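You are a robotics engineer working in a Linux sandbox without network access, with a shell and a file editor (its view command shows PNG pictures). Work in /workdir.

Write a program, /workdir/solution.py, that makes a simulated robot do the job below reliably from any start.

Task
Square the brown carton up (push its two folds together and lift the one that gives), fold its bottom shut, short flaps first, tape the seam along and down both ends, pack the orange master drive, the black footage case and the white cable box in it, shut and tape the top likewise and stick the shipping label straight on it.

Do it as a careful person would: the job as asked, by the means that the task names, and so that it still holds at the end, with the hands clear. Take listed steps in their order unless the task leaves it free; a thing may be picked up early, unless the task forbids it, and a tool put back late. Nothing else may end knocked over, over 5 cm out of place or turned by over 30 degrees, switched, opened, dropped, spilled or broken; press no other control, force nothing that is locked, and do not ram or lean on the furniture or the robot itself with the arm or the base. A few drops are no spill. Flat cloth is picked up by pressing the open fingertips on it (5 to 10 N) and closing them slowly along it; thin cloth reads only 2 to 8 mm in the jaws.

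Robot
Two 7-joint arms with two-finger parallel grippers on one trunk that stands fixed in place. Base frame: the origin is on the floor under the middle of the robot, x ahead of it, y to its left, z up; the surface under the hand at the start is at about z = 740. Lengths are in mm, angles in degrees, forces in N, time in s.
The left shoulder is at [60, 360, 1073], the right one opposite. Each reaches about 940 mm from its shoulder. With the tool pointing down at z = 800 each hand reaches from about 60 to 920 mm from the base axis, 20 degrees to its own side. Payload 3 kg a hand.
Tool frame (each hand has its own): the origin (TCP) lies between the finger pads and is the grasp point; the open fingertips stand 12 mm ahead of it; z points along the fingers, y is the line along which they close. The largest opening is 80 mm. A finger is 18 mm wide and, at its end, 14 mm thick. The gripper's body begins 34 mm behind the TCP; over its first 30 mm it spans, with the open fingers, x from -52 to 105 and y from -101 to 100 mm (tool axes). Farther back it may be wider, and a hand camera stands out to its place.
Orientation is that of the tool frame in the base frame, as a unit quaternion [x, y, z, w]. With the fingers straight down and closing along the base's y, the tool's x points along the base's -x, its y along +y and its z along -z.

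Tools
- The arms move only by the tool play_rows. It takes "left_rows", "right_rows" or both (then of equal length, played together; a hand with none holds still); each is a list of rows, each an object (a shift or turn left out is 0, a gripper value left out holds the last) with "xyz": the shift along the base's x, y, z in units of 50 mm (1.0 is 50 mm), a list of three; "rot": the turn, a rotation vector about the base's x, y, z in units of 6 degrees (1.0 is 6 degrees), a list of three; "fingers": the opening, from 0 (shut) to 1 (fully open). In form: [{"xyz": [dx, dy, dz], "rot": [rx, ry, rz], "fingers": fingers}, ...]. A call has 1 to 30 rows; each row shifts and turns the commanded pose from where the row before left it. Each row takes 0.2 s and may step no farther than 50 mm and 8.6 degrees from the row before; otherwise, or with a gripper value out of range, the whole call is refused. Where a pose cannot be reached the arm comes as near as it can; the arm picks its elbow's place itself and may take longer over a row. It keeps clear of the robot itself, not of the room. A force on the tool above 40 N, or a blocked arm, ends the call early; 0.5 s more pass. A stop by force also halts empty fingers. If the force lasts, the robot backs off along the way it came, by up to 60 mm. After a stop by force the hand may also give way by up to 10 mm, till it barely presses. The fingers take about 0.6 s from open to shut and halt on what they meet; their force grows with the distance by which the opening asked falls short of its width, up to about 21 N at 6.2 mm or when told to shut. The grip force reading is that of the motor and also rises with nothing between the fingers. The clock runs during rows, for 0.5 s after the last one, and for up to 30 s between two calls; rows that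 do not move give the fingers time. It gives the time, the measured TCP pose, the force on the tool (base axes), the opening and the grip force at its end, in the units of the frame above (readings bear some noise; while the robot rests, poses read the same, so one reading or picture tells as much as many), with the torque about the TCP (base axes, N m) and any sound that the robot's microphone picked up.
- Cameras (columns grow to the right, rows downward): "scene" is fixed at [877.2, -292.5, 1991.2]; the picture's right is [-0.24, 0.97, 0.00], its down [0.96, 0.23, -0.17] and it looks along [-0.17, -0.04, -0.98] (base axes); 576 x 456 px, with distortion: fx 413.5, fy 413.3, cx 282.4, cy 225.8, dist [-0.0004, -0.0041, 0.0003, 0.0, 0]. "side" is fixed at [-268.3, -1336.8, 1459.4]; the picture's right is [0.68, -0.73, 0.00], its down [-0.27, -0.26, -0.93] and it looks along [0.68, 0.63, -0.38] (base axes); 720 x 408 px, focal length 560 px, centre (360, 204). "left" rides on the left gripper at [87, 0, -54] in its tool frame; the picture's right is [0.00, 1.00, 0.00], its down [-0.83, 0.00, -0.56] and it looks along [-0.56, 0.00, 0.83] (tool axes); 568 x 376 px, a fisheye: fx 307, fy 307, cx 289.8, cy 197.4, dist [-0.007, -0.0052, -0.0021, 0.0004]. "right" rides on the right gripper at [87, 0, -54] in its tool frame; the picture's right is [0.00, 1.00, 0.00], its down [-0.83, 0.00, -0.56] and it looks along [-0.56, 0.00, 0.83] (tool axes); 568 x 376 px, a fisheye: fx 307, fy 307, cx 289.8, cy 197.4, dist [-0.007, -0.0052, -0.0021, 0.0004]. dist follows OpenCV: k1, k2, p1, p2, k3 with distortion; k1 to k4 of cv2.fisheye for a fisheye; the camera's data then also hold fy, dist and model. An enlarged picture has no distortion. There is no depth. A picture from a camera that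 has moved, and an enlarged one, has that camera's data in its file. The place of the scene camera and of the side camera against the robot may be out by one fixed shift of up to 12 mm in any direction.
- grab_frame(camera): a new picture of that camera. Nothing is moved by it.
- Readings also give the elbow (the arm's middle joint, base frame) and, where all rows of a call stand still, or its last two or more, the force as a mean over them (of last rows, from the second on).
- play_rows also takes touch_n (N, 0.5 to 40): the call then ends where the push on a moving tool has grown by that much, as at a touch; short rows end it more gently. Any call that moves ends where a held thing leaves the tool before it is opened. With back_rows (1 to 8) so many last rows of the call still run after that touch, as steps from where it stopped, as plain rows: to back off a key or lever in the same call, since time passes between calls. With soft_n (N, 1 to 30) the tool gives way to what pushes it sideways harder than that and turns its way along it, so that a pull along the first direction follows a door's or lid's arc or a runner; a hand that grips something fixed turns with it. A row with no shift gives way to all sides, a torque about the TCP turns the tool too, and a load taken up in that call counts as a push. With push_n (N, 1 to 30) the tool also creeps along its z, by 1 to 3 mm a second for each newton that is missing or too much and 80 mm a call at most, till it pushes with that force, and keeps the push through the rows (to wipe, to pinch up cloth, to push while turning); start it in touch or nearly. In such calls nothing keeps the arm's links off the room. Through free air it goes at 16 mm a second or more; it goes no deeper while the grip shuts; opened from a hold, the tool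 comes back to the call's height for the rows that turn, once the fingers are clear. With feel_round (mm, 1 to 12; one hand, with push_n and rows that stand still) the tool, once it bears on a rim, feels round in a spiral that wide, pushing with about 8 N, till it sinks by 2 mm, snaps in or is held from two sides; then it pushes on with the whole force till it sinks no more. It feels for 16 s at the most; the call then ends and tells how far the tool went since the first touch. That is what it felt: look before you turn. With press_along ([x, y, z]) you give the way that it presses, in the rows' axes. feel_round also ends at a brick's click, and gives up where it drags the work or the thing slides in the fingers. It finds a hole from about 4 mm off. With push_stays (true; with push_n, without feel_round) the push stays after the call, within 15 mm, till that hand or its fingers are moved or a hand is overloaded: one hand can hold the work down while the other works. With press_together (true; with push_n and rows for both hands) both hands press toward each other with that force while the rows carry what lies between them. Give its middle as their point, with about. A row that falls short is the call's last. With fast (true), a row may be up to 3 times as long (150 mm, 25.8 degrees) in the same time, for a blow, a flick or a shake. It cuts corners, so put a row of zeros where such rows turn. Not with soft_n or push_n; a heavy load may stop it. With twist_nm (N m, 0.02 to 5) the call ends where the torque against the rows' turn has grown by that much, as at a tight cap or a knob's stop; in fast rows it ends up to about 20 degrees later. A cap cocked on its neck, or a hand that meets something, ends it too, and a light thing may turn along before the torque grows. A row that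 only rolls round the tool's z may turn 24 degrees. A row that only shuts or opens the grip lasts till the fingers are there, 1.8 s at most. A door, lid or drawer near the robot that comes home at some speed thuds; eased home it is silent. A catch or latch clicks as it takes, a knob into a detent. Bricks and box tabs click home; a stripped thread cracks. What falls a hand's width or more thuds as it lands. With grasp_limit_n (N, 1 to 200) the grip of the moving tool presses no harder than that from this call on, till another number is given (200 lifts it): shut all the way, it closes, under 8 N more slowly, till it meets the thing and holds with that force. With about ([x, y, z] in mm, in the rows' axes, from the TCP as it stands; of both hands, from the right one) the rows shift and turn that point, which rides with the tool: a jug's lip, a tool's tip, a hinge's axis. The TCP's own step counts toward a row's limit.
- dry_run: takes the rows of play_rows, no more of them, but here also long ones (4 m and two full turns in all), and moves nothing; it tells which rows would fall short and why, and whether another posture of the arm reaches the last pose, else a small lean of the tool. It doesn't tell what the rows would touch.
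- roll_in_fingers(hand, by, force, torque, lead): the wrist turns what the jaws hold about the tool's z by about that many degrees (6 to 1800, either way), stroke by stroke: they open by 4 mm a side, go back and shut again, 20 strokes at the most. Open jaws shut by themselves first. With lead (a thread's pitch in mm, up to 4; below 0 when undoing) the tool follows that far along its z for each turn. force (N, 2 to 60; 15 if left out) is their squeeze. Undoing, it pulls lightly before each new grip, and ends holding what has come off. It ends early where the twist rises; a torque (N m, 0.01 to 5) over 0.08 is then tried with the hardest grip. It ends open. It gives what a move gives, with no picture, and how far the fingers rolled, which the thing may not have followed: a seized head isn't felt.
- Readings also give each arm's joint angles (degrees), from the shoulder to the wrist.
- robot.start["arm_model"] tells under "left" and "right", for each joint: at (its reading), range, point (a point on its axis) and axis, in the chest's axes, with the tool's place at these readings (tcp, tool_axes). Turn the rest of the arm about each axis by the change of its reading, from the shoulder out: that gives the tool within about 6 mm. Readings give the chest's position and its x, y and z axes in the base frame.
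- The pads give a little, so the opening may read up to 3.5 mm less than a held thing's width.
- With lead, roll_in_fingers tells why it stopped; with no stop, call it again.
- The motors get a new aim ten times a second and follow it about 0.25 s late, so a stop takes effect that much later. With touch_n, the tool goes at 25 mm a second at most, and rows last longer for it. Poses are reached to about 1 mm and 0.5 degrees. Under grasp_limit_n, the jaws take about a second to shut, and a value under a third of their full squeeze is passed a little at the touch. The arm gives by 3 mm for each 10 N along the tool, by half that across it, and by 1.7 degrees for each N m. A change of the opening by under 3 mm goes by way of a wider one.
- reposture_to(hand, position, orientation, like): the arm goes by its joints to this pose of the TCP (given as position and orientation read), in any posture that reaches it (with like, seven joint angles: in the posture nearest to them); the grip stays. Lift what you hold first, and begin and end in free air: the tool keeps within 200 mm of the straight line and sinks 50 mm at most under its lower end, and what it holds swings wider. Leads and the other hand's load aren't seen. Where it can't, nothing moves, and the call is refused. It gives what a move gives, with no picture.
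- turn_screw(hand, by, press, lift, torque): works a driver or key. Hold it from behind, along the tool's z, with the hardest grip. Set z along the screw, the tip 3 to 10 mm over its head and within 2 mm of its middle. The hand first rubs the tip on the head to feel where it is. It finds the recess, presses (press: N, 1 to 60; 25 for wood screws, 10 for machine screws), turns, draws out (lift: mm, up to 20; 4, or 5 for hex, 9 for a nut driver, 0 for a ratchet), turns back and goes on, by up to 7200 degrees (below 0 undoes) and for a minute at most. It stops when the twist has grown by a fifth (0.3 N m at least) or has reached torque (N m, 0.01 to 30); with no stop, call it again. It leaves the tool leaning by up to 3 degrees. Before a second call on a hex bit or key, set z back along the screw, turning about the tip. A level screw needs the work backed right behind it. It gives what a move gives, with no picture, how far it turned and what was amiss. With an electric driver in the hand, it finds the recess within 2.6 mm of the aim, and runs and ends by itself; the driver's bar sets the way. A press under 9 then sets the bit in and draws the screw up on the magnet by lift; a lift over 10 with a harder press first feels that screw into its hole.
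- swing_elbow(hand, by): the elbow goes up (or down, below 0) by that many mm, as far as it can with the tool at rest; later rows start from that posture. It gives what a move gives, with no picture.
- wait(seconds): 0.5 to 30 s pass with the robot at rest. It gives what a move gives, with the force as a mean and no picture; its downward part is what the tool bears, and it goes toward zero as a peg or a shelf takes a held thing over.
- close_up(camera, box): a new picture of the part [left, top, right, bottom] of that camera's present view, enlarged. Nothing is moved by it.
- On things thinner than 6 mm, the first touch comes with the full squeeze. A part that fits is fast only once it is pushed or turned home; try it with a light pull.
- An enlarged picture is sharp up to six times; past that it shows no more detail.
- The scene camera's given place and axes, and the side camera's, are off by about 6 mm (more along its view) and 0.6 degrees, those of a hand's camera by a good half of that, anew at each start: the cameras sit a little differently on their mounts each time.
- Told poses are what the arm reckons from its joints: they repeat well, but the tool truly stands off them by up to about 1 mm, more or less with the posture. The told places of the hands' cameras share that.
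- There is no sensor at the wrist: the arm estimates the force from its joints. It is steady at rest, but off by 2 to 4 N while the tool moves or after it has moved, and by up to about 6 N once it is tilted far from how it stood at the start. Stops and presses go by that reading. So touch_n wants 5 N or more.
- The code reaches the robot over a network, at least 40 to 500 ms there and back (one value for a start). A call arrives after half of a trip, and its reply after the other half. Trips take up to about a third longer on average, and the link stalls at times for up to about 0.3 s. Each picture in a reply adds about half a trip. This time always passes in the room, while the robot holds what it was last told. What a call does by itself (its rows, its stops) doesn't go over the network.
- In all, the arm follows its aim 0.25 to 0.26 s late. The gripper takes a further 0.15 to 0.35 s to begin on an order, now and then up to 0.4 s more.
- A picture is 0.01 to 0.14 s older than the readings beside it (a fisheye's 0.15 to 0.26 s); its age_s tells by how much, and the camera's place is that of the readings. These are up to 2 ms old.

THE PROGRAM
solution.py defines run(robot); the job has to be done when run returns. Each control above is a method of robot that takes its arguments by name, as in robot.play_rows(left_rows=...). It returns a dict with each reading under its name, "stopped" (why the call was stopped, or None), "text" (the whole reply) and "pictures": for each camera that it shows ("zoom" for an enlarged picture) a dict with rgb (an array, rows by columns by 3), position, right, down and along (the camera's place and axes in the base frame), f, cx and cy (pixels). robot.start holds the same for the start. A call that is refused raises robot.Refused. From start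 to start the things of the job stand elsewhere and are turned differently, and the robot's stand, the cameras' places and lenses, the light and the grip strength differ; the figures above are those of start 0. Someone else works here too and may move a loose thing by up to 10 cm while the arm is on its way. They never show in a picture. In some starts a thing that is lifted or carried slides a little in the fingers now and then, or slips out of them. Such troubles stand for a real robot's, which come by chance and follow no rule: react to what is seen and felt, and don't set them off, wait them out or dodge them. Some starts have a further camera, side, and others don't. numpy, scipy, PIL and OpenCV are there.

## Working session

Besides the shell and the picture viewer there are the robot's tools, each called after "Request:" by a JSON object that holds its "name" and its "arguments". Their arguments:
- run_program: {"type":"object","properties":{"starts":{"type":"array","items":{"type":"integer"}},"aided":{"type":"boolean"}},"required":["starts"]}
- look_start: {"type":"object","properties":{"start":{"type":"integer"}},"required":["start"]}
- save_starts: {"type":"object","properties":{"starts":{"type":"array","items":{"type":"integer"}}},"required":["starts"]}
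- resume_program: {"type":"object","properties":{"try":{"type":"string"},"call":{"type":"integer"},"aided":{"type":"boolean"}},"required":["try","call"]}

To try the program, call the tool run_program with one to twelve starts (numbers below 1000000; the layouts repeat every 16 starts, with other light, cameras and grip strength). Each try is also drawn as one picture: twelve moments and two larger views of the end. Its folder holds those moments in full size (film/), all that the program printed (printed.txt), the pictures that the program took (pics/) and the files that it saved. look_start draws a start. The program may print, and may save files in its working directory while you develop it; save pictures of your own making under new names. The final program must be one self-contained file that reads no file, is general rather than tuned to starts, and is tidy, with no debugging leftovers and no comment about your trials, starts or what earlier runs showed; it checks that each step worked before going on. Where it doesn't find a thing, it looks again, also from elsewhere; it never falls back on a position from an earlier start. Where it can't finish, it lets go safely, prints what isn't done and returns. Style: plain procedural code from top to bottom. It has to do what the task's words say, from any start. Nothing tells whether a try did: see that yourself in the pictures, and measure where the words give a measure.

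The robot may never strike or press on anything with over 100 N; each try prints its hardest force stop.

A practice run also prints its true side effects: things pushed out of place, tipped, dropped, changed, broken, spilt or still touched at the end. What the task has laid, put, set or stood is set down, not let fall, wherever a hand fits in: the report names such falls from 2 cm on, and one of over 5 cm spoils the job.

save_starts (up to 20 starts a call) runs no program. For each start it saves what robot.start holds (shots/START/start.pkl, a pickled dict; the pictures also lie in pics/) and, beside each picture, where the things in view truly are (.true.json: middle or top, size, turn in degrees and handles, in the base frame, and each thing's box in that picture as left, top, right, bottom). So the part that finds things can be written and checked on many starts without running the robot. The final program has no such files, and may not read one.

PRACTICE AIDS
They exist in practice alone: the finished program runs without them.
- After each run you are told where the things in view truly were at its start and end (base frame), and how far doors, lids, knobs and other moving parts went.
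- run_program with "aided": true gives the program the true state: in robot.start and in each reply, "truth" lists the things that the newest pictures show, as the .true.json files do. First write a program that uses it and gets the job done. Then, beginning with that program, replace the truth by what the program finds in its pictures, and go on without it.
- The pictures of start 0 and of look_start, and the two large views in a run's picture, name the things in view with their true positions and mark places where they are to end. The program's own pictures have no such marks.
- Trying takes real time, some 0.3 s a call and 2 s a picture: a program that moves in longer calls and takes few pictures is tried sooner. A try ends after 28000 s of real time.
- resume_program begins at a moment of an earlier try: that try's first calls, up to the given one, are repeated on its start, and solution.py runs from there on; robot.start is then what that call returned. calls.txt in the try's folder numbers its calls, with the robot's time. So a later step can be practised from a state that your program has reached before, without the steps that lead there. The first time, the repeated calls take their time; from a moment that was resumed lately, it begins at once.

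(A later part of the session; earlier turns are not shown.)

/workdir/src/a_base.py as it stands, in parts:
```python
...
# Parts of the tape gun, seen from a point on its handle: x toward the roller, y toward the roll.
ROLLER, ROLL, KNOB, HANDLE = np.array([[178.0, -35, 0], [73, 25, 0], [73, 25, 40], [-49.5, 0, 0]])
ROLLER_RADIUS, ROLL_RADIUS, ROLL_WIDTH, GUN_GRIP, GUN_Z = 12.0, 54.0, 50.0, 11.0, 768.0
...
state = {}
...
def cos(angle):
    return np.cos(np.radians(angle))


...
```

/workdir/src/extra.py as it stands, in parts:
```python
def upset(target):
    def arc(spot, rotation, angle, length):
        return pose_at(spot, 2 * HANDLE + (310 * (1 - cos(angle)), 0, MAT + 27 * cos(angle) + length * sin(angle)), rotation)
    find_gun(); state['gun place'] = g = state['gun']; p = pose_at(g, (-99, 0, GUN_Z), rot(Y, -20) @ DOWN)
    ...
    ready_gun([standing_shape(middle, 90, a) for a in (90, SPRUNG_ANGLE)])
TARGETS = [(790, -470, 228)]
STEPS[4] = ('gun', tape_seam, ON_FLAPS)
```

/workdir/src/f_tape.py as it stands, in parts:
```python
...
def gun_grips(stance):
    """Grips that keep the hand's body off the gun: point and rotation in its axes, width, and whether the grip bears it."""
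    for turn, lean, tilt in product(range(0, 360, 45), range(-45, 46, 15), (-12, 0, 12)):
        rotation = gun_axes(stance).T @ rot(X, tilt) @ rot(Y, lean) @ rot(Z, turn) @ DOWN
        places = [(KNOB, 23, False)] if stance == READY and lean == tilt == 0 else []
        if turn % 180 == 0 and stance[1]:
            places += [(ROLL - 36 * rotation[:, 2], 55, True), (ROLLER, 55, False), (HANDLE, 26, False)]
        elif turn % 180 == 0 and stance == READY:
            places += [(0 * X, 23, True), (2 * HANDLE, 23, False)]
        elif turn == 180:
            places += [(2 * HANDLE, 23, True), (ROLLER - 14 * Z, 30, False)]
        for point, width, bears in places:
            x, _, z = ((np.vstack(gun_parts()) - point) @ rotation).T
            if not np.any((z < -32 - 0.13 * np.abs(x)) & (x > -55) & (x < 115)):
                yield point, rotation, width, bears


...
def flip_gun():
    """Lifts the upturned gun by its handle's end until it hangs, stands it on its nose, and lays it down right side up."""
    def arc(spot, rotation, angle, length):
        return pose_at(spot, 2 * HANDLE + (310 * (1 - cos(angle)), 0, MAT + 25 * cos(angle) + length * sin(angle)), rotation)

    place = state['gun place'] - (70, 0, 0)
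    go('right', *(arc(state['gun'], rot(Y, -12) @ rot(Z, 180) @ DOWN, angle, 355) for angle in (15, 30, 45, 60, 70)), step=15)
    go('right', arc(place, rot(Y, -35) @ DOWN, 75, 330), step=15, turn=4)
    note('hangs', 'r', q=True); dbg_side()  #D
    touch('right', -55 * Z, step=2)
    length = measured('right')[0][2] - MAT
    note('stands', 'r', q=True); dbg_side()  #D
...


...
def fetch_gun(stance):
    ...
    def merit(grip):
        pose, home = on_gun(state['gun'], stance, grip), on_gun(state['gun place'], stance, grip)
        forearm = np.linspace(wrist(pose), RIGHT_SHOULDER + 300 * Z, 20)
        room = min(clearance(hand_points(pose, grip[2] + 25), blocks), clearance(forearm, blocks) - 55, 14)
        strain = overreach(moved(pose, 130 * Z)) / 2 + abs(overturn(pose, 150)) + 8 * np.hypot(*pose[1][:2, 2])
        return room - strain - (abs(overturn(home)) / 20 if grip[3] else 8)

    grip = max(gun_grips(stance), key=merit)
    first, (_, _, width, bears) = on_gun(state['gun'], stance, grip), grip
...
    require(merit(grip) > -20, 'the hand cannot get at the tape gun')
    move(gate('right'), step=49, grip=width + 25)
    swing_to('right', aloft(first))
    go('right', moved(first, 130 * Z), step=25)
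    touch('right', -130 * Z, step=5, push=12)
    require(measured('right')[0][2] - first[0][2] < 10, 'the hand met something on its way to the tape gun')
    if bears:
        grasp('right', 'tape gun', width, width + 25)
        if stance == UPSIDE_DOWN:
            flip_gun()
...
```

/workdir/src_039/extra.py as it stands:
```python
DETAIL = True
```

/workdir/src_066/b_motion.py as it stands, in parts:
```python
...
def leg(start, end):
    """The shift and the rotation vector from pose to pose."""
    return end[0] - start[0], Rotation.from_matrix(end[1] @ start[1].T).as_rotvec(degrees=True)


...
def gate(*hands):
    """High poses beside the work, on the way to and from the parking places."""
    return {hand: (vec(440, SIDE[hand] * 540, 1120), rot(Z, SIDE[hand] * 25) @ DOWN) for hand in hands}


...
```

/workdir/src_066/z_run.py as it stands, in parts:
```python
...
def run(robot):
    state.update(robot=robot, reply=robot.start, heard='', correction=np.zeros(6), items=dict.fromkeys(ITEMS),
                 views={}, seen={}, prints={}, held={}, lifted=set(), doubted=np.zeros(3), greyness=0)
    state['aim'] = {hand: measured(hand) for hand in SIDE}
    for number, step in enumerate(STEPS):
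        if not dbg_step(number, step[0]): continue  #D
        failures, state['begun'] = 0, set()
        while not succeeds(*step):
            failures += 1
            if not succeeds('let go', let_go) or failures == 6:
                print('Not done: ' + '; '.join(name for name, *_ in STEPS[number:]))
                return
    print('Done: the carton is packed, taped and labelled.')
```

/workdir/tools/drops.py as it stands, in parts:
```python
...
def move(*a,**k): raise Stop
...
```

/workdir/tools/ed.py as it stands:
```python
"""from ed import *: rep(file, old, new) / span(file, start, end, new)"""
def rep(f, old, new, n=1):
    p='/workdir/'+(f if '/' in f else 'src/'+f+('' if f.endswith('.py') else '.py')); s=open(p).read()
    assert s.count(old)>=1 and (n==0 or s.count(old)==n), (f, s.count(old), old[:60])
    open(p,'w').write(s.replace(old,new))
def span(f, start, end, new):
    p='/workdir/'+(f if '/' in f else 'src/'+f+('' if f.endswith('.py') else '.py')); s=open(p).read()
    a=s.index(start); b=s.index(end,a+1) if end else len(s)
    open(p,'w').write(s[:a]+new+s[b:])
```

```bash
cd /workdir && PYTHONPATH=tools:$PYTHONPATH python3 - <<'E'
from ed import *
rep('a_base', "ROLLER, ROLL, KNOB, HANDLE = np.array([[178.0, -35, 0], [73, 25, 0], [73, 25, 40], [-49.5, 0, 0]])", "ROLLER, ROLL, KNOB, HANDLE, BUTT = np.array([[178.0, -35, 0], [73, 25, 0], [73, 25, 40], [-49.5, 0, 0], [-89, 0, -2]])")
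rep('f_tape', "2 * HANDLE", "BUTT", 0)
rep('f_tape', "(310 * (1 - cos(angle))", "(300 * (1 - cos(angle))")
rep('f_tape', "angle, 355)", "angle, 345)")
rep('f_tape', "75, 330)", "75, 320)")
rep('f_tape', "rotation[:, 2], 55, True), (ROLLER, 55, False)", "rotation[:, 2], 58, True), (ROLLER, 58, False)")
rep('f_tape', "width + 25", "width + 22", 0)
rep('f_tape', "grip[2] + 25", "grip[2] + 22")
rep('f_tape', "        return room - strain - (abs", """        repeats = sum(np.linalg.norm(leg(earlier, pose)) < 15 for earlier in state['tried'])
        return room - strain - 6 * repeats - (abs""")
rep('f_tape', "    move(gate('right'), step=49, grip=width + 22)\n", "    state['tried'].append(first)\n    move(gate('right'), step=49, grip=width + 22)\n")
rep('z_run', "        failures, state['begun'] = 0, set()\n", "        failures, state['begun'], state['tried'] = 0, set(), []\n")
rep('src/extra.py', "TARGETS = [(790, -470, 228)]", "TARGETS = [(740, -520, 222), (720, -560, 190)]")
E
cp src/extra.py dev/extra_upset.py; ./mk.sh 4 066_start154 4
```

```text
== 4 tape the bottom [call 130] t=298.5 real=350
```

Request:
{"name": "resume_program", "arguments": {"try": "066_start154", "call": 130, "aided": true}}

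```text
start 154: the program ran to its end; ended at 621 s after 122 calls; force stops 0; side effects: none; picture: runs/072_start154/film.png
truly, at the start (base frame, mm): brown carton middle [573.0, -72.0, 746.0], turned -90.0 degrees; orange master drive middle [647.0, 309.0, 755.0], turned -77.0 degrees; brown carton inside top [529.0, -71.0, 832.0], turned -90.0 degrees; black footage case middle [522.0, 105.0, 756.0], turned -113.0 degrees; white cable box middle [448.0, 305.0, 760.0], turned -24.0 degrees; shipping label middle [679.0, 153.0, 819.0], turned -90.0 degrees; green packing mat middle [588.0, -157.0, 742.0], turned -90.0 degrees; brown carton left wall middle [573.0, -37.0, 753.0], turned to 2.0 degrees (shut 90.0, open 0.0); brown carton back wall middle [572.0, -242.0, 756.0], turned to 178.0 degrees (shut 90.0, open 0.0); brown carton front bottom flap middle [479.0, -71.0, 746.0], turned to 0.0 degrees (shut 90.0, open 0.0); brown carton left bottom flap middle [483.0, -36.0, 753.0], turned to 0.0 degrees (shut 90.0, open 0.0); brown carton back bottom flap middle [478.0, -241.0, 756.0], turned to 0.0 degrees (shut 90.0, open 0.0); brown carton front top flap middle [667.0, -72.0, 746.0], turned to 0.0 degrees (shut 90.0, open 0.0); brown carton left top flap middle [663.0, -37.0, 753.0], turned to 0.0 degrees (shut 90.0, open 0.0); brown carton back top flap middle [666.0, -242.0, 756.0], turned to 0.0 degrees (shut 90.0, open 0.0); brown carton right wall middle [572.0, -277.0, 749.0], turned to 2.0 degrees (shut 90.0, open 0.0)
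truly, at the end (base frame, mm): brown carton middle [605.0, -355.0, 880.0], turned 14.0 degrees; orange master drive middle [647.0, 309.0, 755.0], turned -77.0 degrees; brown carton inside top [583.0, -271.0, 925.0], turned 14.0 degrees; black footage case middle [522.0, 105.0, 756.0], turned -113.0 degrees; white cable box middle [448.0, 305.0, 760.0], turned -24.0 degrees; shipping label middle [680.0, 153.0, 819.0], turned -90.0 degrees
truly, parts that move: brown carton left wall turns from 90 (shut) to 0 (open) degrees: 2 at the start, 2 to 87.7 on the way, 87.7 at the end; brown carton back wall turns from 90 (shut) to 0 (open) degrees: 178 at the start, 92.3 to 178 on the way, 92.3 at the end; brown carton front bottom flap turns from 90 (shut) to 0 (open) degrees: 0 at the start, 0 to 48.7 on the way, 48.7 at the end; brown carton left bottom flap turns from 90 (shut) to 0 (open) degrees: 0 at the start, 0 to 92.9 on the way, 92.8 at the end; brown carton back bottom flap turns from 90 (shut) to 0 (open) degrees: 0 at the start, 0 to 48.1 on the way, 48.1 at the end; brown carton front top flap turns from 90 (shut) to 0 (open) degrees: 0 at the start, -1.3 to 0.4 on the way, -1.3 at the end; brown carton left top flap turns from 90 (shut) to 0 (open) degrees: 0 at the start, 0 to 0 on the way, 0 at the end; brown carton back top flap turns from 90 (shut) to 0 (open) degrees: 0 at the start, 0 to 0 on the way, 0 at the end
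Done: the carton is packed, taped and labelled.
```

```bash
cd /workdir && d=$(ls -d runs/072*); grep -v "FLIP\|\] carton\|\] up \|\] over\|\] on " $d/log.txt | cut -c1-140 | head -60; ls $d | grep side | tr '\n' ' '
```

```text
== 4 gun [call 130] t=298.5 real=0
   [134-135] SHIFTED red tape gun by 119,22,183 to 714,-481,956 yaw 10.0 tilt 67
   [137-138] SHIFTED red tape gun by -180,-201,-14 to 534,-682,942 yaw -138.0 tilt 112
   [140-141] SHIFTED red tape gun by 0,0,-54 to 534,-682,888 yaw -138.0 tilt 113
   [141-142] SHIFTED red tape gun by 145,130,-54 to 679,-552,834 yaw -138.0 tilt 151
   [142-143] SHIFTED red tape gun by 15,14,-61 to 694,-538,773 yaw -138.0 tilt 179
[143] laid |r 814,-453,772 F0,-0,2 o22 fb49 lb93 rb93 rw88 
   [143-144] SHIFTED red tape gun by 3,1,-2 to 697,-537,771 yaw -138.0 tilt 175
[151] gun 180/0:735,-525,222 c0.28 180/0:822,-447,43 c0.17 90/7:735,-524,221 c0.17 
fetch (180, 0) -89,0,-2 z0.0,0.0,-1.0 turn -5 12
[156] grasp |r 802,-466,770 F1,-1,1 o22 fb49 lb93 rb93 rw88 
   [156-157] SHIFTED red tape gun by -89,-79,185 to 608,-616,956 yaw -138.0 tilt 118
   [157-158] SHIFTED red tape gun by 61,141,-15 to 669,-475,941 yaw 11.0 tilt 71
[158] hangs |r 621,-502,1057 F-0,1,-4 o22 q-10,-4,-4,135,40,21,-58 bb48 fb49 lb93 rb93 rw88 
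   [160-161] SHIFTED red tape gun by 2,-2,-48 to 671,-477,893 yaw 10.0 tilt 70
[161] stands |r 620,-503,1008 F0,-0,-2 o22 q-9,2,-3,135,56,16,-73 bb48 fb49 lb93 rb93 rw88 
   [163-164] SHIFTED red tape gun by -128,-22,-99 to 543,-499,794 yaw 10.0 tilt 9
   [164-165] SHIFTED red tape gun by -3,0,-17 to 540,-499,777 yaw 11.0 tilt 2
[165] set |r 402,-543,767 e0.9 F-0,-1,-1 o22 q-15,19,-8,155,17,8,-51 bb48 fb49 lb93 
   [165-166] SHIFTED red tape gun by 0,-1,-4 to 540,-500,773 yaw 11.0 tilt 0
[173] gun 0/0:505,-526,12 c0.28 -90/21:492,-519,19 c0.21 90/7:499,-525,16 c0.18 
fetch (0, 0) 0,0,0 z0.0,0.0,-1.0 turn 13 14
[178] grasp |r 504,-526,768 F0,0,0 o22 fb49 lb93 rb93 
[182] set |r 559,-527,770 d0,0,2 e1.0 F-0,-3,-1 o22 q-19,29,0,131,1,19,-30 fb49 lb93 rb93 
[190] gun 0/0:562,-528,11 c0.28 -90/21:564,-521,15 c0.21 90/7:460,-546,190 c0.18 
   [194-195] SHIFTED red tape gun by 118,22,181 to 713,-481,955 yaw 11.0 tilt 69
   [197-198] SHIFTED red tape gun by -256,-109,-12 to 457,-590,943 yaw -169.0 tilt 113
   [200-201] SHIFTED red tape gun by 0,1,-55 to 457,-589,888 yaw -170.0 tilt 114
   [201-202] SHIFTED red tape gun by 201,24,-62 to 658,-565,826 yaw -165.0 tilt 154
   [202-203] SHIFTED red tape gun by 19,14,-54 to 677,-551,772 yaw -170.0 tilt 177
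[203] laid |r 818,-543,771 e0.8 F1,-0,2 o22 fb49 rb93 rw88 
[211] gun 180/0:717,-561,190 c0.27 180/0:833,-539,12 c0.17 90/7:832,-541,13 c0.16 
fetch (180, 0) -89,0,-2 z0.0,0.0,-1.0 turn 21 11
[216] grasp |r 805,-545,770 F-0,-0,0 o22 fb49 rb93 rw88 
   [216-217] SHIFTED red tape gun by -118,-21,185 to 559,-572,957 yaw -170.0 tilt 118
   [217-218] SHIFTED red tape gun by 109,96,-16 to 668,-476,941 yaw 11.0 tilt 72
[218] hangs |r 622,-502,1058 F0,0,-5 o22 q-11,-3,-3,134,39,22,-59 bb48 fb49 lb93 rb93 rw88 
   [220-221] SHIFTED red tape gun by 2,0,-47 to 670,-476,894 yaw 10.0 tilt 71
[221] stands |r 621,-502,1010 F-0,0,-3 o22 q-9,2,-3,135,54,16,-72 bb48 fb49 lb93 rb93 rw88 
   [223-224] SHIFTED red tape gun by -130,-26,-100 to 540,-502,794 yaw 11.0 tilt 8
   [224-225] SHIFTED red tape gun by -3,1,-18 to 537,-501,776 yaw 11.0 tilt 2
[225] set |r 404,-545,767 F1,-0,-2 o22 q-15,19,-8,155,19,7,-53 bb48 fb49 lb93 
   [232] LOW handle 0.45
[233] gun 0/0:502,-528,12 c0.28 -90/21:489,-521,19 c0.21 90/7:497,-527,16 c0.18 
fetch (0, 0) 0,0,0 z0.3,0.1,-1.0 turn 12 12
[238] grasp |r 502,-527,768 F-1,-0,2 o22 fb49 lb93 rb93 
   [242] extra {'the right forearm leant on something, up to 8 N': ''}
[242] set |r 562,-529,770 F-0,-0,-4 o22 q-30,30,14,136,26,1,-56 fb49 lb93 rb93 
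   [243] extra {'the right forearm leant on something, up to 6 N': ''}
[250] gun 0/0:562,-529,12 c0.28 -90/21:564,-522,15 c0.21 90/7:557,-528,16 c0.19 
== 5 turn the carton over [call 252] t=612.1 real=362
side136.jpg side139.jpg side159.jpg side162.jpg side196.jpg side199.jpg side219.jpg side222.jpg 
```

```bash
cd /workdir && ls src && cp -r src src_072 && mv src/extra.py dev/extra_last.py && cat mk.sh && wc -l src/*.py && cat src/a_base.py src/b_motion.py
```

```text
a_base.py
b_motion.py
c_vision.py
d_find.py
dbg.py
e_carton.py
extra.py
f_tape.py
g_pack.py
h_label.py
z_run.py
#!/bin/bash
# mk.sh final | mk.sh LAST [run step] : builds solution.py
cd /workdir/src
if [ "$1" = final ]; then cat [a-z]_*.py | grep -v '#D$' > ../solution.py
else (cat [a-z]_*.py dbg.py; echo "LAST = ${1:-99}"; [ -n "$2" ] && echo "RESUME = ('$2', $3)" || echo "RESUME = None"; [ -f extra.py ] && cat extra.py) > ../solution.py
[ -n "$2" ] && grep "^== $3 " ../runs/$2/log.txt
fi; python3 -m py_compile ../solution.py
  105 src/a_base.py
  196 src/b_motion.py
  172 src/c_vision.py
  345 src/d_find.py
  104 src/dbg.py
  295 src/e_carton.py
  261 src/f_tape.py
  180 src/g_pack.py
  105 src/h_label.py
   53 src/z_run.py
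 1816 total
"""Squares up a flat carton, shuts and tapes its bottom, packs it, shuts and tapes its top and labels it.

Lengths are in mm, angles in degrees. A pose is (position, rotation matrix); a spot is (x, y, yaw) on the table.
"""
import re
from functools import partial
from itertools import product

import cv2
import numpy as np
from scipy.ndimage import map_coordinates
from scipy.optimize import least_squares, minimize
from scipy.spatial.transform import Rotation

X, Y, Z = np.eye(3)
DOWN = np.diag([-1.0, 1.0, -1.0])
SIDE = {'left': 1, 'right': -1}
SHOULDER = {'left': (60, 360), 'right': (60, -360)}
RIGHT_SHOULDER = np.array([*SHOULDER['right'], 1073.0])

TABLE, MAT = 740.0, 744.0
MAT_SIZE = (370, 960)

# The carton: card thickness, half its inside, half its walls' height (to the long and the short flaps' creases).
CARD = 3.6
HALF_LONG, HALF_SHORT = 120.0, 85.0
LONG_CREASE, SHORT_CREASE, FLAP = 51.0, 47.0, 85.0
FLAT_SIZE = (2 * (HALF_LONG + HALF_SHORT), 2 * (LONG_CREASE + FLAP))
LYING_ANGLE, SPRUNG_ANGLE = 70, 55  # where the opened walls and the folded long flaps spring back to

# Height of the walls' middle as the carton lies on a long wall or a short one, or stands on flaps or on its bottom.
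ON_LONG_WALL = MAT + HALF_SHORT + CARD
ON_SHORT_WALL = MAT + HALF_LONG + CARD
ON_FLAPS = MAT + LONG_CREASE + FLAP
ON_BOTTOM = MAT + LONG_CREASE + CARD / 2

ITEMS = {
    'orange master drive': dict(size=(105, 56, 22), tone='warm', sticker=36),
    'black footage case': dict(size=(85, 50, 24), tone='black', sticker=31),
    'white cable box': dict(size=(110, 52, 32), tone='white', sticker=0),
}
CARRY_Z = ON_BOTTOM + LONG_CREASE + FLAP + 48
LABEL_SIZE, LABEL_TAB, LABEL_Z = (114, 76), 38, 819.0
FINGER_FACE = np.array([9.0, 0.0, 2.0])

# Parts of the tape gun, seen from a point on its handle: x toward the roller, y toward the roll.
ROLLER, ROLL, KNOB, HANDLE, BUTT = np.array([[178.0, -35, 0], [73, 25, 0], [73, 25, 40], [-49.5, 0, 0], [-89, 0, -2]])
ROLLER_RADIUS, ROLL_RADIUS, ROLL_WIDTH, GUN_GRIP, GUN_Z = 12.0, 54.0, 50.0, 11.0, 768.0
# The ways that it can lie: how far it is rolled about its handle, and how steeply it then rises toward the roller.
READY, ON_ROLL, ON_BACK, UPSIDE_DOWN = (0, 0), (-90, 21), (90, 7), (180, 0)
PROPPED = (-90, 3), (-90, -15), (-90, -32), (-90, -50)
STANCES = READY, ON_ROLL, ON_BACK, UPSIDE_DOWN, *PROPPED

state = {}


class Unfinished(Exception):
    """A step could not be done."""


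# ---------------------------------------------------------------- geometry

def vec(*values):
    return np.array(values, float)


def rot(axis, angle):
    return Rotation.from_rotvec(np.radians(angle) * np.asarray(axis, float) / np.linalg.norm(axis)).as_matrix()


def sin(angle):
    return np.sin(np.radians(angle))


def cos(angle):
    return np.cos(np.radians(angle))


def wrap(angle, period=360):
    return (angle + period / 2) % period - period / 2


def at(spot, points):
    """Points given in a spot's own axes, in the base frame."""
    c, s = cos(spot[2]), sin(spot[2])
    return np.asarray(points, float) @ np.array([[c, s, 0], [-s, c, 0], [0, 0, 1]]) + (spot[0], spot[1], 0)


def within(spot, points):
    """Points of the base frame in a spot's own axes."""
    return (np.asarray(points, float) - (spot[0], spot[1], 0)) @ rot(Z, spot[2])


def pose_at(spot, position, rotation):
    return at(spot, position), rot(Z, spot[2]) @ rotation


def near(spot, other, distance, angle):
    return np.linalg.norm(spot[:2] - other[:2]) < distance and abs(wrap(spot[2] - other[2], 180)) < angle


def block(length, width, *heights):
    """Corners of a centred rectangle at each of the heights."""
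    return np.array([(i * length / 2, j * width / 2, z) for z in heights for i in (-1, 1) for j in (-1, 1)])


# ---------------------------------------------------------------- moving

def call(control, **arguments):
    reply = getattr(state['robot'], control)(**arguments)
    if control not in ('grab_frame', 'close_up'):
        state.update(reply=reply, views={})
    state['heard'] += str(reply.get('heard', ''))
    dbg_reply(control, reply)  #D
    return reply


def require(condition, trouble):
    if not condition:
        raise Unfinished(trouble)


def measured(hand):
    reply = state['reply']
    return vec(*reply[hand + '_position']), Rotation.from_quat(reply[hand + '_orientation']).as_matrix()


def force(hand):
    return vec(*state['reply'][hand + '_wrist_force'])


def opening(hand):
    return state['reply'][hand + '_opening']


def moved(pose, offset):
    return pose[0] + offset, pose[1]


def by_tips(position, rotation):
    """The pose that has the fingertips at the position."""
    return position - 12 * rotation[:, 2], rotation


def raised(poses, height):
    return {hand: moved(pose, height * Z) for hand, pose in poses.items()}


def leg(start, end):
    """The shift and the rotation vector from pose to pose."""
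    return end[0] - start[0], Rotation.from_matrix(end[1] @ start[1].T).as_rotvec(degrees=True)


def stride(starts, ends, step, turn):
    """How many such steps and turns it takes the hands from these poses to those."""
    legs = [leg(starts[hand], ends[hand]) for hand in ends]
    return max(1, int(np.ceil(np.max(np.linalg.norm(legs, axis=-1) / (step, turn)))))


def part_way(start, end, part):
    offset, angle = leg(start, end)
    return start[0] + part * offset, Rotation.from_rotvec(part * angle, degrees=True).as_matrix() @ start[1]


def rows_for(hand, track, grip):
    width = {} if grip is None else {'fingers': (grip[hand] if isinstance(grip, dict) else grip) / 80}
    legs = [leg(start[hand], end[hand]) for start, end in zip([state['aim'], *track], track)]
    return [{'xyz': (offset / 50).tolist(), 'rot': (angle / 6).tolist(), **width} for offset, angle in legs]


def move(*ways, step=40, turn=8, grip=None, may_stop=False, **options):
    """Takes the hands through the ways, each a pose for every moving hand. Tells whether they got to the end.

    A row that an arm misses by only a little is passed over.
    """
    track = []
    for starts, ends in zip([state['aim'], *ways], ways):
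        parts = np.linspace(0, 1, stride(starts, ends, step, turn) + 1)[1:]
        track += [{hand: part_way(starts[hand], ends[hand], part) for hand in ends} for part in parts]
    while track:
        rows = {hand + '_rows': rows_for(hand, track[:30], grip) for hand in ways[0]}
        reply = call('play_rows', **rows, **options)
        short = next((key for key in reply if 'out of reach' in key), None)
        if reply['stopped'] or short:
            state['aim'].update({hand: measured(hand) for hand in (SIDE if reply['stopped'] else ways[0])})
            done = 0 if reply['stopped'] else int(re.search(r'\d+', reply[short])[0])
            if done and stride(state['aim'], track[done - 1], 7, 3) == 1:
                return done == len(track) or move(*track[done:], step=49, grip=grip, may_stop=may_stop, **options)
            require(may_stop, reply['stopped'] or short)
            return False
        state['aim'].update(track[:30][-1])
        track = track[30:]
    return True


def go(hand, *poses, **options):
    return move(*({hand: pose} for pose in poses), **options)


def shift(hand, offset, **options):
    return go(hand, moved(state['aim'][hand], offset), **options)


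def fingers(width, *hands, **options):
    return move({hand: state['aim'][hand] for hand in hands}, grip=width, **options)


def touch(hand, offset, step=1.0, push=6):
    """Creeps by the offset at most. Tells whether the hand met something."""
    return not shift(hand, offset, step=step, touch_n=push, may_stop=True)


def reposture(hand, pose, like):
    reply = call('reposture_to', hand=hand, position=pose[0].tolist(), like=list(like),
                 orientation=Rotation.from_matrix(pose[1]).as_quat().tolist())
    state['aim'][hand] = measured(hand) if reply['stopped'] else pose
    require(not reply['stopped'], reply['stopped'])


def bearing(hand, position):
    return np.degrees(np.arctan2(position[1] - SHOULDER[hand][1], position[0] - SHOULDER[hand][0]))


def wrist_turn(hand, pose):
    """How far the last joint is from the middle of its range, with the downward hand at the pose and the elbow up."""
    yaw = np.degrees(np.arctan2(-pose[1][0, 1], pose[1][1, 1]))
    return wrap(SIDE[hand] * (yaw - bearing(hand, pose[0])) + 45)


def swing_to(hand, pose):
    """Takes the downward hand to the pose by its joints, so that the elbow ends up high."""
    reposture(hand, pose, (-SIDE[hand] * bearing(hand, pose[0]), 15, 0, 100, 0, 60, wrist_turn(hand, pose) - 45))


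def gate(*hands):
    """High poses beside the work, on the way to and from the parking places."""
    return {hand: (vec(440, SIDE[hand] * 540, 1120), rot(Z, SIDE[hand] * 25) @ DOWN) for hand in hands}


def parking(hand):
    """The pose and posture that steps begin with: out of sight, or high above the work if the hand's camera gives the overview."""
    if hand == state['overview']:
        return (vec(470, -110, 1430), rot(Y, 8) @ DOWN), (28, 11, 0, 47, 5, 130, 32)
    return (vec(150, SIDE[hand] * 740, 1120), rot(Z, SIDE[hand] * 75) @ DOWN), (-74, -30, 0, 140, 0, 70, 0)


def is_parked(hand):
    return np.linalg.norm(state['aim'][hand][0] - parking(hand)[0][0]) < 10


def park():
    hands = [hand for hand in SIDE if not is_parked(hand)]
    for hand, pose in gate(*hands).items():
        if state['reply'][hand + '_joint angles'][6] < -120:
            swing_to(hand, pose)
    if hands:
        move(gate(*hands), {hand: parking(hand)[0] for hand in hands}, step=49, may_stop=True)
    for hand in hands:
        reposture(hand, *parking(hand))


def grasp(hand, name, width, release):
    """Shuts the fingers on a thing of that width, and notes where it lies and how wide to open them again."""
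    fingers(0, hand, grasp_limit_n=200)
    note('grasp', hand[0])  #D
    state['held'][hand] = dict(pose=state['aim'][hand], posture=state['reply'][hand + '_joint angles'], width=width, release=release)
    require(abs(opening(hand) - width + 1) < 5, f'the {name} is not in the hand')


def carries(hand):
    """Whether the hand has lifted a thing and still has it."""
    held = state['held'].get(hand)
    return held and abs(opening(hand) - held['width']) < 8 and np.linalg.norm(state['aim'][hand][0] - held['pose'][0]) > 5


def put_back(hand):
    """Sets what the hand holds down where it was taken from."""
    held = state['held'][hand]
    pose = held['pose']
    reposture(hand, moved(pose, 280 * Z), held['posture'])
    go(hand, moved(pose, 60 * Z), step=30)
    if go(hand, moved(pose, 14 * Z), step=10, may_stop=True):
        touch(hand, -14 * Z, step=1.5)
    fingers(held['release'], hand, may_stop=True)
    del state['held'][hand]
    go(hand, moved(state['aim'][hand], pose[1] @ (14, 0, -5)), moved(pose, 200 * Z), step=25, may_stop=True)


def let_go():
    """Backs both hands off the work, puts back what they hold and parks them."""
    state['held'] = {hand: state['held'][hand] for hand in SIDE if carries(hand)}
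    for hand in ('right', 'left'):
        if hand not in state['held']:
            fingers(min(opening(hand) + 30, 80), hand, may_stop=True)
        position, rotation = state['aim'][hand]
        clear = position - 15 * rotation[:, 2] + 5 * Z
        rise = max((1180 if hand in state['held'] else 1060) - clear[2], 30)
        go(hand, (clear, rotation), (clear + rise * Z, rotation), step=15, may_stop=True)
    for hand in list(state['held']):
        put_back(hand)
    park()
```

```bash
cd /workdir && cat src/f_tape.py
```

```text
# ---------------------------------------------------------------- taping

def overturn(pose, most=120):
    """By how much the pose would take the right hand's last joint more than so far from its middle."""
    return wrist_turn('right', pose) - np.clip(wrist_turn('right', pose), -most, most)


def wrist(pose):
    """Where the right forearm ends with the hand at the pose."""
    inward = ((RIGHT_SHOULDER - pose[0]) @ pose[1])[:2]
    return pose[0] + pose[1] @ (*(88 * inward / np.linalg.norm(inward)), -210)


def overreach(pose):
    """By how much the pose is too far out for the right arm."""
    return max(np.linalg.norm(wrist(pose) - RIGHT_SHOULDER) - 690, 0)


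def aloft(pose):
    """A pose within reach, above this one, that has the gun clear of the carton's flaps."""
    high = vec(*pose[0][:2], pose[0][2] + 265), pose[1]
    return moved(high, -1.3 * overreach(high) * X)


def gun_grips(stance):
    """Grips that keep the hand's body off the gun: point and rotation in its axes, width, and whether the grip bears it."""
    for turn, lean, tilt in product(range(0, 360, 45), range(-45, 46, 15), (-12, 0, 12)):
        rotation = gun_axes(stance).T @ rot(X, tilt) @ rot(Y, lean) @ rot(Z, turn) @ DOWN
        places = [(KNOB, 23, False)] if stance == READY and lean == tilt == 0 else []
        if turn % 180 == 0 and stance[1]:
            places += [(ROLL - 36 * rotation[:, 2], 58, True), (ROLLER, 58, False), (HANDLE, 26, False)]
        elif turn % 180 == 0 and stance == READY:
            places += [(0 * X, 23, True), (BUTT, 23, False)]
        elif turn == 180:
            places += [(BUTT, 23, True), (ROLLER - 14 * Z, 30, False)]
        for point, width, bears in places:
            x, _, z = ((np.vstack(gun_parts()) - point) @ rotation).T
            if not np.any((z < -32 - 0.13 * np.abs(x)) & (x > -55) & (x < 115)):
                yield point, rotation, width, bears


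def on_gun(spot, stance, grip):
    return pose_at(spot, gun_points(stance, grip[0]) + (ground(spot) - MAT) * Z, gun_axes(stance) @ grip[1])


def tow_gun():
    """Pulls the pinched gun off the carton and toward its place."""
    away, home = state['gun'] - state['carton'], state['gun place'] - state['gun']
    shift('right', vec(*away[:2], 0) * 20 / np.linalg.norm(away[:2]), step=8)
    shift('right', vec(*home[:2], 0) * min(1, 150 / np.linalg.norm(home[:2])), step=12)


def flip_gun():
    """Lifts the upturned gun by its handle's end until it hangs, stands it on its nose, and lays it down right side up."""
    def arc(spot, rotation, angle, length):
        return pose_at(spot, BUTT + (300 * (1 - cos(angle)), 0, MAT + 25 * cos(angle) + length * sin(angle)), rotation)

    place = state['gun place'] - (70, 0, 0)
    go('right', *(arc(state['gun'], rot(Y, -12) @ rot(Z, 180) @ DOWN, angle, 345) for angle in (15, 30, 45, 60, 70)), step=15)
    go('right', arc(place, rot(Y, -35) @ DOWN, 75, 320), step=15, turn=4)
    note('hangs', 'r', q=True); dbg_side()  #D
    touch('right', -55 * Z, step=2)
    length = measured('right')[0][2] - MAT
    note('stands', 'r', q=True); dbg_side()  #D
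    go('right', *(arc(place, rot(Y, -0.45 * angle) @ DOWN, angle, length) for angle in range(70, -1, -10)), step=12)


def carry_gun(stance, grip):
    """Lifts the gun and sets it down at its place, turned as nearly as the wrist allows. From on edge, it is left to tip over."""
    level, leaning, place = (stance[0], 0), (stance[0] / 2, 0), state['gun place']
    end = vec(*at(place, 35 * (stance != READY) * Y)[:2], place[2] + 180 * (stance == ON_BACK))
    end[2] += overturn(on_gun(end, level, grip))
    end[0] -= 1.3 * overreach(on_gun(end, leaning, grip))
    last = on_gun(end, leaning, grip)
    go('right', moved(state['aim']['right'], 130 * Z), aloft(state['aim']['right']), step=25)
    swing_to('right', aloft(on_gun(end, level, grip)))
    go('right', moved(last, 150 * Z), moved(last, 20 * Z), step=25, turn=6)
    touch('right', -20 * Z, step=1.5)


def fetch_gun(stance):
    """Takes a dropped gun where the hand has most room. Carries it to its place if that grip bears it, else tows it."""
    blocks = fixtures()[:2] + item_blocks() + [carton_block(state['carton']), (state['mat'], 2000, 2000, MAT - 8)]

    def merit(grip):
        pose, home = on_gun(state['gun'], stance, grip), on_gun(state['gun place'], stance, grip)
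        forearm = np.linspace(wrist(pose), RIGHT_SHOULDER + 300 * Z, 20)
        room = min(clearance(hand_points(pose, grip[2] + 22), blocks), clearance(forearm, blocks) - 55, 14)
        strain = overreach(moved(pose, 130 * Z)) / 2 + abs(overturn(pose, 150)) + 8 * np.hypot(*pose[1][:2, 2])
        repeats = sum(np.linalg.norm(leg(earlier, pose)) < 15 for earlier in state['tried'])
        return room - strain - 6 * repeats - (abs(overturn(home)) / 20 if grip[3] else 8)

    grip = max(gun_grips(stance), key=merit)
    first, (_, _, width, bears) = on_gun(state['gun'], stance, grip), grip
    dbg('fetch', stance, fm(grip[0]), 'z' + fm(first[1][:, 2], 1), f"turn {wrist_turn('right', first):.0f}", round(merit(grip)))  #D
    require(merit(grip) > -20, 'the hand cannot get at the tape gun')
    state['tried'].append(first)
    move(gate('right'), step=49, grip=width + 22)
    swing_to('right', aloft(first))
    go('right', moved(first, 130 * Z), step=25)
    touch('right', -130 * Z, step=5, push=12)
    require(measured('right')[0][2] - first[0][2] < 10, 'the hand met something on its way to the tape gun')
    if bears:
        grasp('right', 'tape gun', width, width + 22)
        if stance == UPSIDE_DOWN:
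            flip_gun()
        else:
            carry_gun(stance, grip)
        del state['held']['right']
    else:
        fingers(0, 'right')
        tow_gun()
    note('set', 'r', q=True)  #D
    fingers(width + 22, 'right')
    shift('right', -45 * state['aim']['right'][1][:, 2], step=5)
    go('right', aloft(state['aim']['right']), may_stop=True)


def ready_gun(shapes):
    """Finds the carton and the tape gun. A dropped gun is laid back as it lay."""
    for _ in range(6):
        find_carton(*shapes)
        stance = find_gun()
        if 'tape gun' not in state['lifted']:
            state['gun place'] = state['gun']
        offset = state['gun'] - state['gun place']
        if stance == READY and np.linalg.norm(offset[:2]) < 25 and abs(wrap(offset[2])) < 10:
            return state['lifted'].discard('tape gun')
        fetch_gun(stance)
    raise Unfinished('the tape gun could not be laid ready')


def take_gun():
    """Grasps the handle with one finger up against the roll, which keeps the gun from turning in the jaws."""
    def on_handle(x, height=0):
        return pose_at(state['gun'], (x, 0, GUN_Z + height), DOWN)

    move(gate('right'), {'right': on_handle(-3, 200)}, {'right': on_handle(-3, 50)}, grip=46)
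    check_unmoved('tape gun')
    go('right', on_handle(-3), step=12)
    fingers(28, 'right')
    go('right', on_handle(GUN_GRIP + 3), step=2)
    grasp('right', 'tape gun', 23, 46)
    state['held']['right']['pose'] = pose_at(state['gun place'], (GUN_GRIP - 1, 0, GUN_Z), DOWN)
    state['lifted'].add('tape gun')
    dbg_gun()  #D
    position, rotation = on_handle(GUN_GRIP, 120)
    go('right', (position, rotation), (vec(540, position[1], GUN_Z + 330), rotation), step=30)


def run_tape(spot, top):
    """Holds the long flaps shut with the left hand, and rolls tape up the far end, along the seam and down the near end."""
    end, along, reach = HALF_LONG + CARD, rot(Z, spot[2]) @ X, ROLLER - GUN_GRIP * X
    on_both = pose_at(spot, *by_tips(vec(-68, 0, top + 4.5), rot(Z, -35) @ rot(Y, -30) @ DOWN))
    on_one = pose_at(spot, *by_tips(vec(0, 70, top + 4), rot(X, -26) @ rot(Z, -90) @ DOWN))

    def gun_pose(x, z, lean, y=-5):
        """The pose that has the roller's axle at x along the seam and z above the top, the handle leaning toward the robot."""
        axes = rot(Y, -lean) @ np.column_stack([-Z, X, -Y])
        return pose_at(spot, vec(x, y, top + z) - axes @ reach, axes @ DOWN)

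    def roller(*stages, **options):
        if DETAIL: return dbg_roller(stages, options, gun_pose, spot, top, reach)  #D
        go('right', *(gun_pose(*stage) for stage in stages), **options)

    move(gate('left'), step=49, grip=76)
    reposture('left', moved(on_both, 150 * Z), (45, 30, 10, 85, -35, 45, 55))
    go('left', moved(on_both, 70 * Z))
    check_unmoved('carton')
    go('left', moved(on_both, -8.5 * Z), step=6)
    note('held', 'l', q=True)  #D
    take_gun()

    roller((-20, 70, 0, -180), (60, 50, 0), (end + 10, 35, 0), (end + 32, 10, -4), (end + 24, -44, -4), step=25, turn=6)
    state['heard'] = ''
    for depth in (7, 14, 22, 32):
        roller((end - depth, -44, -4), (end - depth, -35, -4), step=3)
        if 'rip' in state['heard']:
            break
    note(f'pressed {depth}', q=True)  #D
    require('rip' in state['heard'], 'the tape did not take on the far end')
    roller((end - depth, -14, -4), (end + 8, -6, -2), step=4)
    roller((end + 13, 6, 12), (end + 12, 9, 30), (end, 16, 35), step=4, turn=4)
    note('free', 'r')  #D
    downward = dict(push_n=10, press_along=[0, 0, -1])
    roller((end - 14, 7, 35), (end - 35, 7, 30), (end - 65, 10, 12), step=4, turn=3)
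    roller((15, 10, 12), step=4, **downward)
    note('mid', 'r')  #D

    go('left', moved(on_both, 40 * Z), moved(on_both, rot(Z, spot[2]) @ (-20, 90, 50)), moved(on_one, 25 * Z), step=25)
    go('left', moved(on_one, -8 * Z), step=3)
    note('side', q=True)  #D
    roller((6 - end, 10, 12), step=4, **downward)
    reach[0] += measured('right')[0][2] - gun_pose(0, ROLLER_RADIUS, 12)[0][2]
    state['aim']['right'] = gun_pose(6 - end, ROLLER_RADIUS - 3, 12)
    note(f"top reach {reach[0]:.1f}", 'r', q=True)  #D
    roller((3 - end, 9, 30), (-end, 9, 45), step=10, turn=4)
    roller((-end - 6, 13, 55), (-end - 16, 5, 66), (-end - 20, -5, 88), (-end - 22, -10, 100), step=10, turn=4)
    note('near', q=True)  #D
    inward = dict(push_n=float(np.clip(7 - force('right') @ along, 4, 15)), press_along=along.tolist())
    rest = measured('right')[0][2] - gun_pose(0, -44, 100)[0][2]
    for stroke, step in ((2, 0.25), (rest, 4)):
        n = len(state['heard'])  #D
        shift('right', -stroke * Z, step=step, **inward)
        note(f"down {inward['push_n']:.0f} {rest:.0f} " + state['heard'][n:], 'r'); dbg_gun()  #D
    state['aim']['right'] = measured('right')
    state['begun'].add('tape')
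    wall = (measured('right')[0] - gun_pose(0, -45, 100)[0]) @ along

    dbg('heard', state['heard'].replace('rip', 'r').replace(', ', ''))  #D
    state['heard'] = ''
    roller((wall - 1, -45, 87), (wall - 1, -45, 73), (wall, -45, 60), step=10, turn=4)
    for depth, lean in ((2, 45), (4, 38), (6, 30)):
        if 'snap' not in state['heard']:
            roller((wall + depth, -45, lean), step=10, turn=4)
            note(f'cut {lean} wall {wall + end:.1f}', 'r')  #D
    roller((wall - 35, -46, 40), step=6)
    roller((wall - 40, 40, 28), (-100, 30, 0, -220), step=30, turn=6)
    dbg('rips', state['heard'].count('rip'), 'snaps', state['heard'].count('snap'))  #D
    shift('left', vec(0, 40, 100))
    shift('left', vec(0, 250, 100), may_stop=True)
    put_back('right')
    state['lifted'].discard('tape gun')


def is_taped(top):
    """Looks with the right hand's camera whether the tape runs all along the seam and down both ends."""
    def view_from(x, height, yaw, point, radius):
        pose = pose_at(spot, (x, 0, top + height), rot(Z, yaw) @ DOWN)
        swing_to('right', moved(pose, (150 - height) * Z))
        go('right', pose)
        view = look_closer(look('right'), at(spot, point), radius)
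        shift('right', (150 - height) * Z, may_stop=True)
        return view

    spot, contrasts = lengthwise(), []
    along = tape_contrast(look(), seam_places(top), X)
    move(gate('right'), step=49, grip=80)
    if along.min() < 0.1:
        along = np.maximum(along, tape_contrast(view_from(-60, 170, 0, top * Z, 130), seam_places(top), X))
    for end in (-1, 1):
        place = vec(end * (HALF_LONG + CARD), 0, top - 28)
        contrasts += [*tape_contrast(view_from(150 * end, 30, 75 * (end + 1), place, 70), [place], Z)]
    dbg(f'   tape end -1 {contrasts[0]:.2f} along {along.min():.2f}\n   tape end 1 {contrasts[1]:.2f}')  #D
    return min(*along, *contrasts) > 0.05


def tape_seam(middle):
    top, shapes = middle + LONG_CREASE + CARD / 2, [standing_shape(middle, 90, angle) for angle in (90, SPRUNG_ANGLE)]
    ready_gun(shapes)
    if 'tape' in state['begun'] and is_taped(top):
        return
    if not near(state['carton'], taping_spot(middle), 15, 6):
        shove_carton(middle, taping_spot(middle))
        find_carton(*shapes)
    park()
    run_tape(lengthwise(), top)
    find_carton(*shapes)
    require(is_taped(top), 'the tape does not run along the seam and down both ends')
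```

```bash
cd /workdir && ls runs | tail -5 && grep -n -i -B12 -A6 "leant" runs/072*/log.txt | cut -c1-260 | head -70
```

```text
068_start149
069_start154
070_start154
071_start154
072_start154
46-   [217-218] SHIFTED red tape gun by 109,96,-16 to 668,-476,941 yaw 11.0 tilt 72
47-[218] hangs |r 622,-502,1058 F0,0,-5 o22 q-11,-3,-3,134,39,22,-59 bb48 fb49 lb93 rb93 rw88 
48-   [220-221] SHIFTED red tape gun by 2,0,-47 to 670,-476,894 yaw 10.0 tilt 71
49-[221] stands |r 621,-502,1010 F-0,0,-3 o22 q-9,2,-3,135,54,16,-72 bb48 fb49 lb93 rb93 rw88 
50-   [223-224] SHIFTED red tape gun by -130,-26,-100 to 540,-502,794 yaw 11.0 tilt 8
51-   [224-225] SHIFTED red tape gun by -3,1,-18 to 537,-501,776 yaw 11.0 tilt 2
52-[225] set |r 404,-545,767 F1,-0,-2 o22 q-15,19,-8,155,19,7,-53 bb48 fb49 lb93 
53-[232] carton 589.0,-272.9,14.2,3.0 c0.25,0.25 yaw 14.0 
54-   [232] LOW handle 0.45
55-[233] gun 0/0:502,-528,12 c0.28 -90/21:489,-521,19 c0.21 90/7:497,-527,16 c0.18 
56-fetch (0, 0) 0,0,0 z0.3,0.1,-1.0 turn 12 12
57-[238] grasp |r 502,-527,768 F-1,-0,2 o22 fb49 lb93 rb93 
58:   [242] extra {'the right forearm leant on something, up to 8 N': ''}
59-[242] set |r 562,-529,770 F-0,-0,-4 o22 q-30,30,14,136,26,1,-56 fb49 lb93 rb93 
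60:   [243] extra {'the right forearm leant on something, up to 6 N': ''}
61-[249] carton 588.3,-270.3,14.1,2.8 c0.25,0.25 yaw 14.0 
62-[250] gun 0/0:562,-529,12 c0.28 -90/21:564,-522,15 c0.21 90/7:557,-528,16 c0.19 
63-[251] carton 588.3,-270.4,14.3,2.9 c0.25,0.25 yaw 14.0 
64-== 5 turn the carton over [call 252] t=612.1 real=362
```

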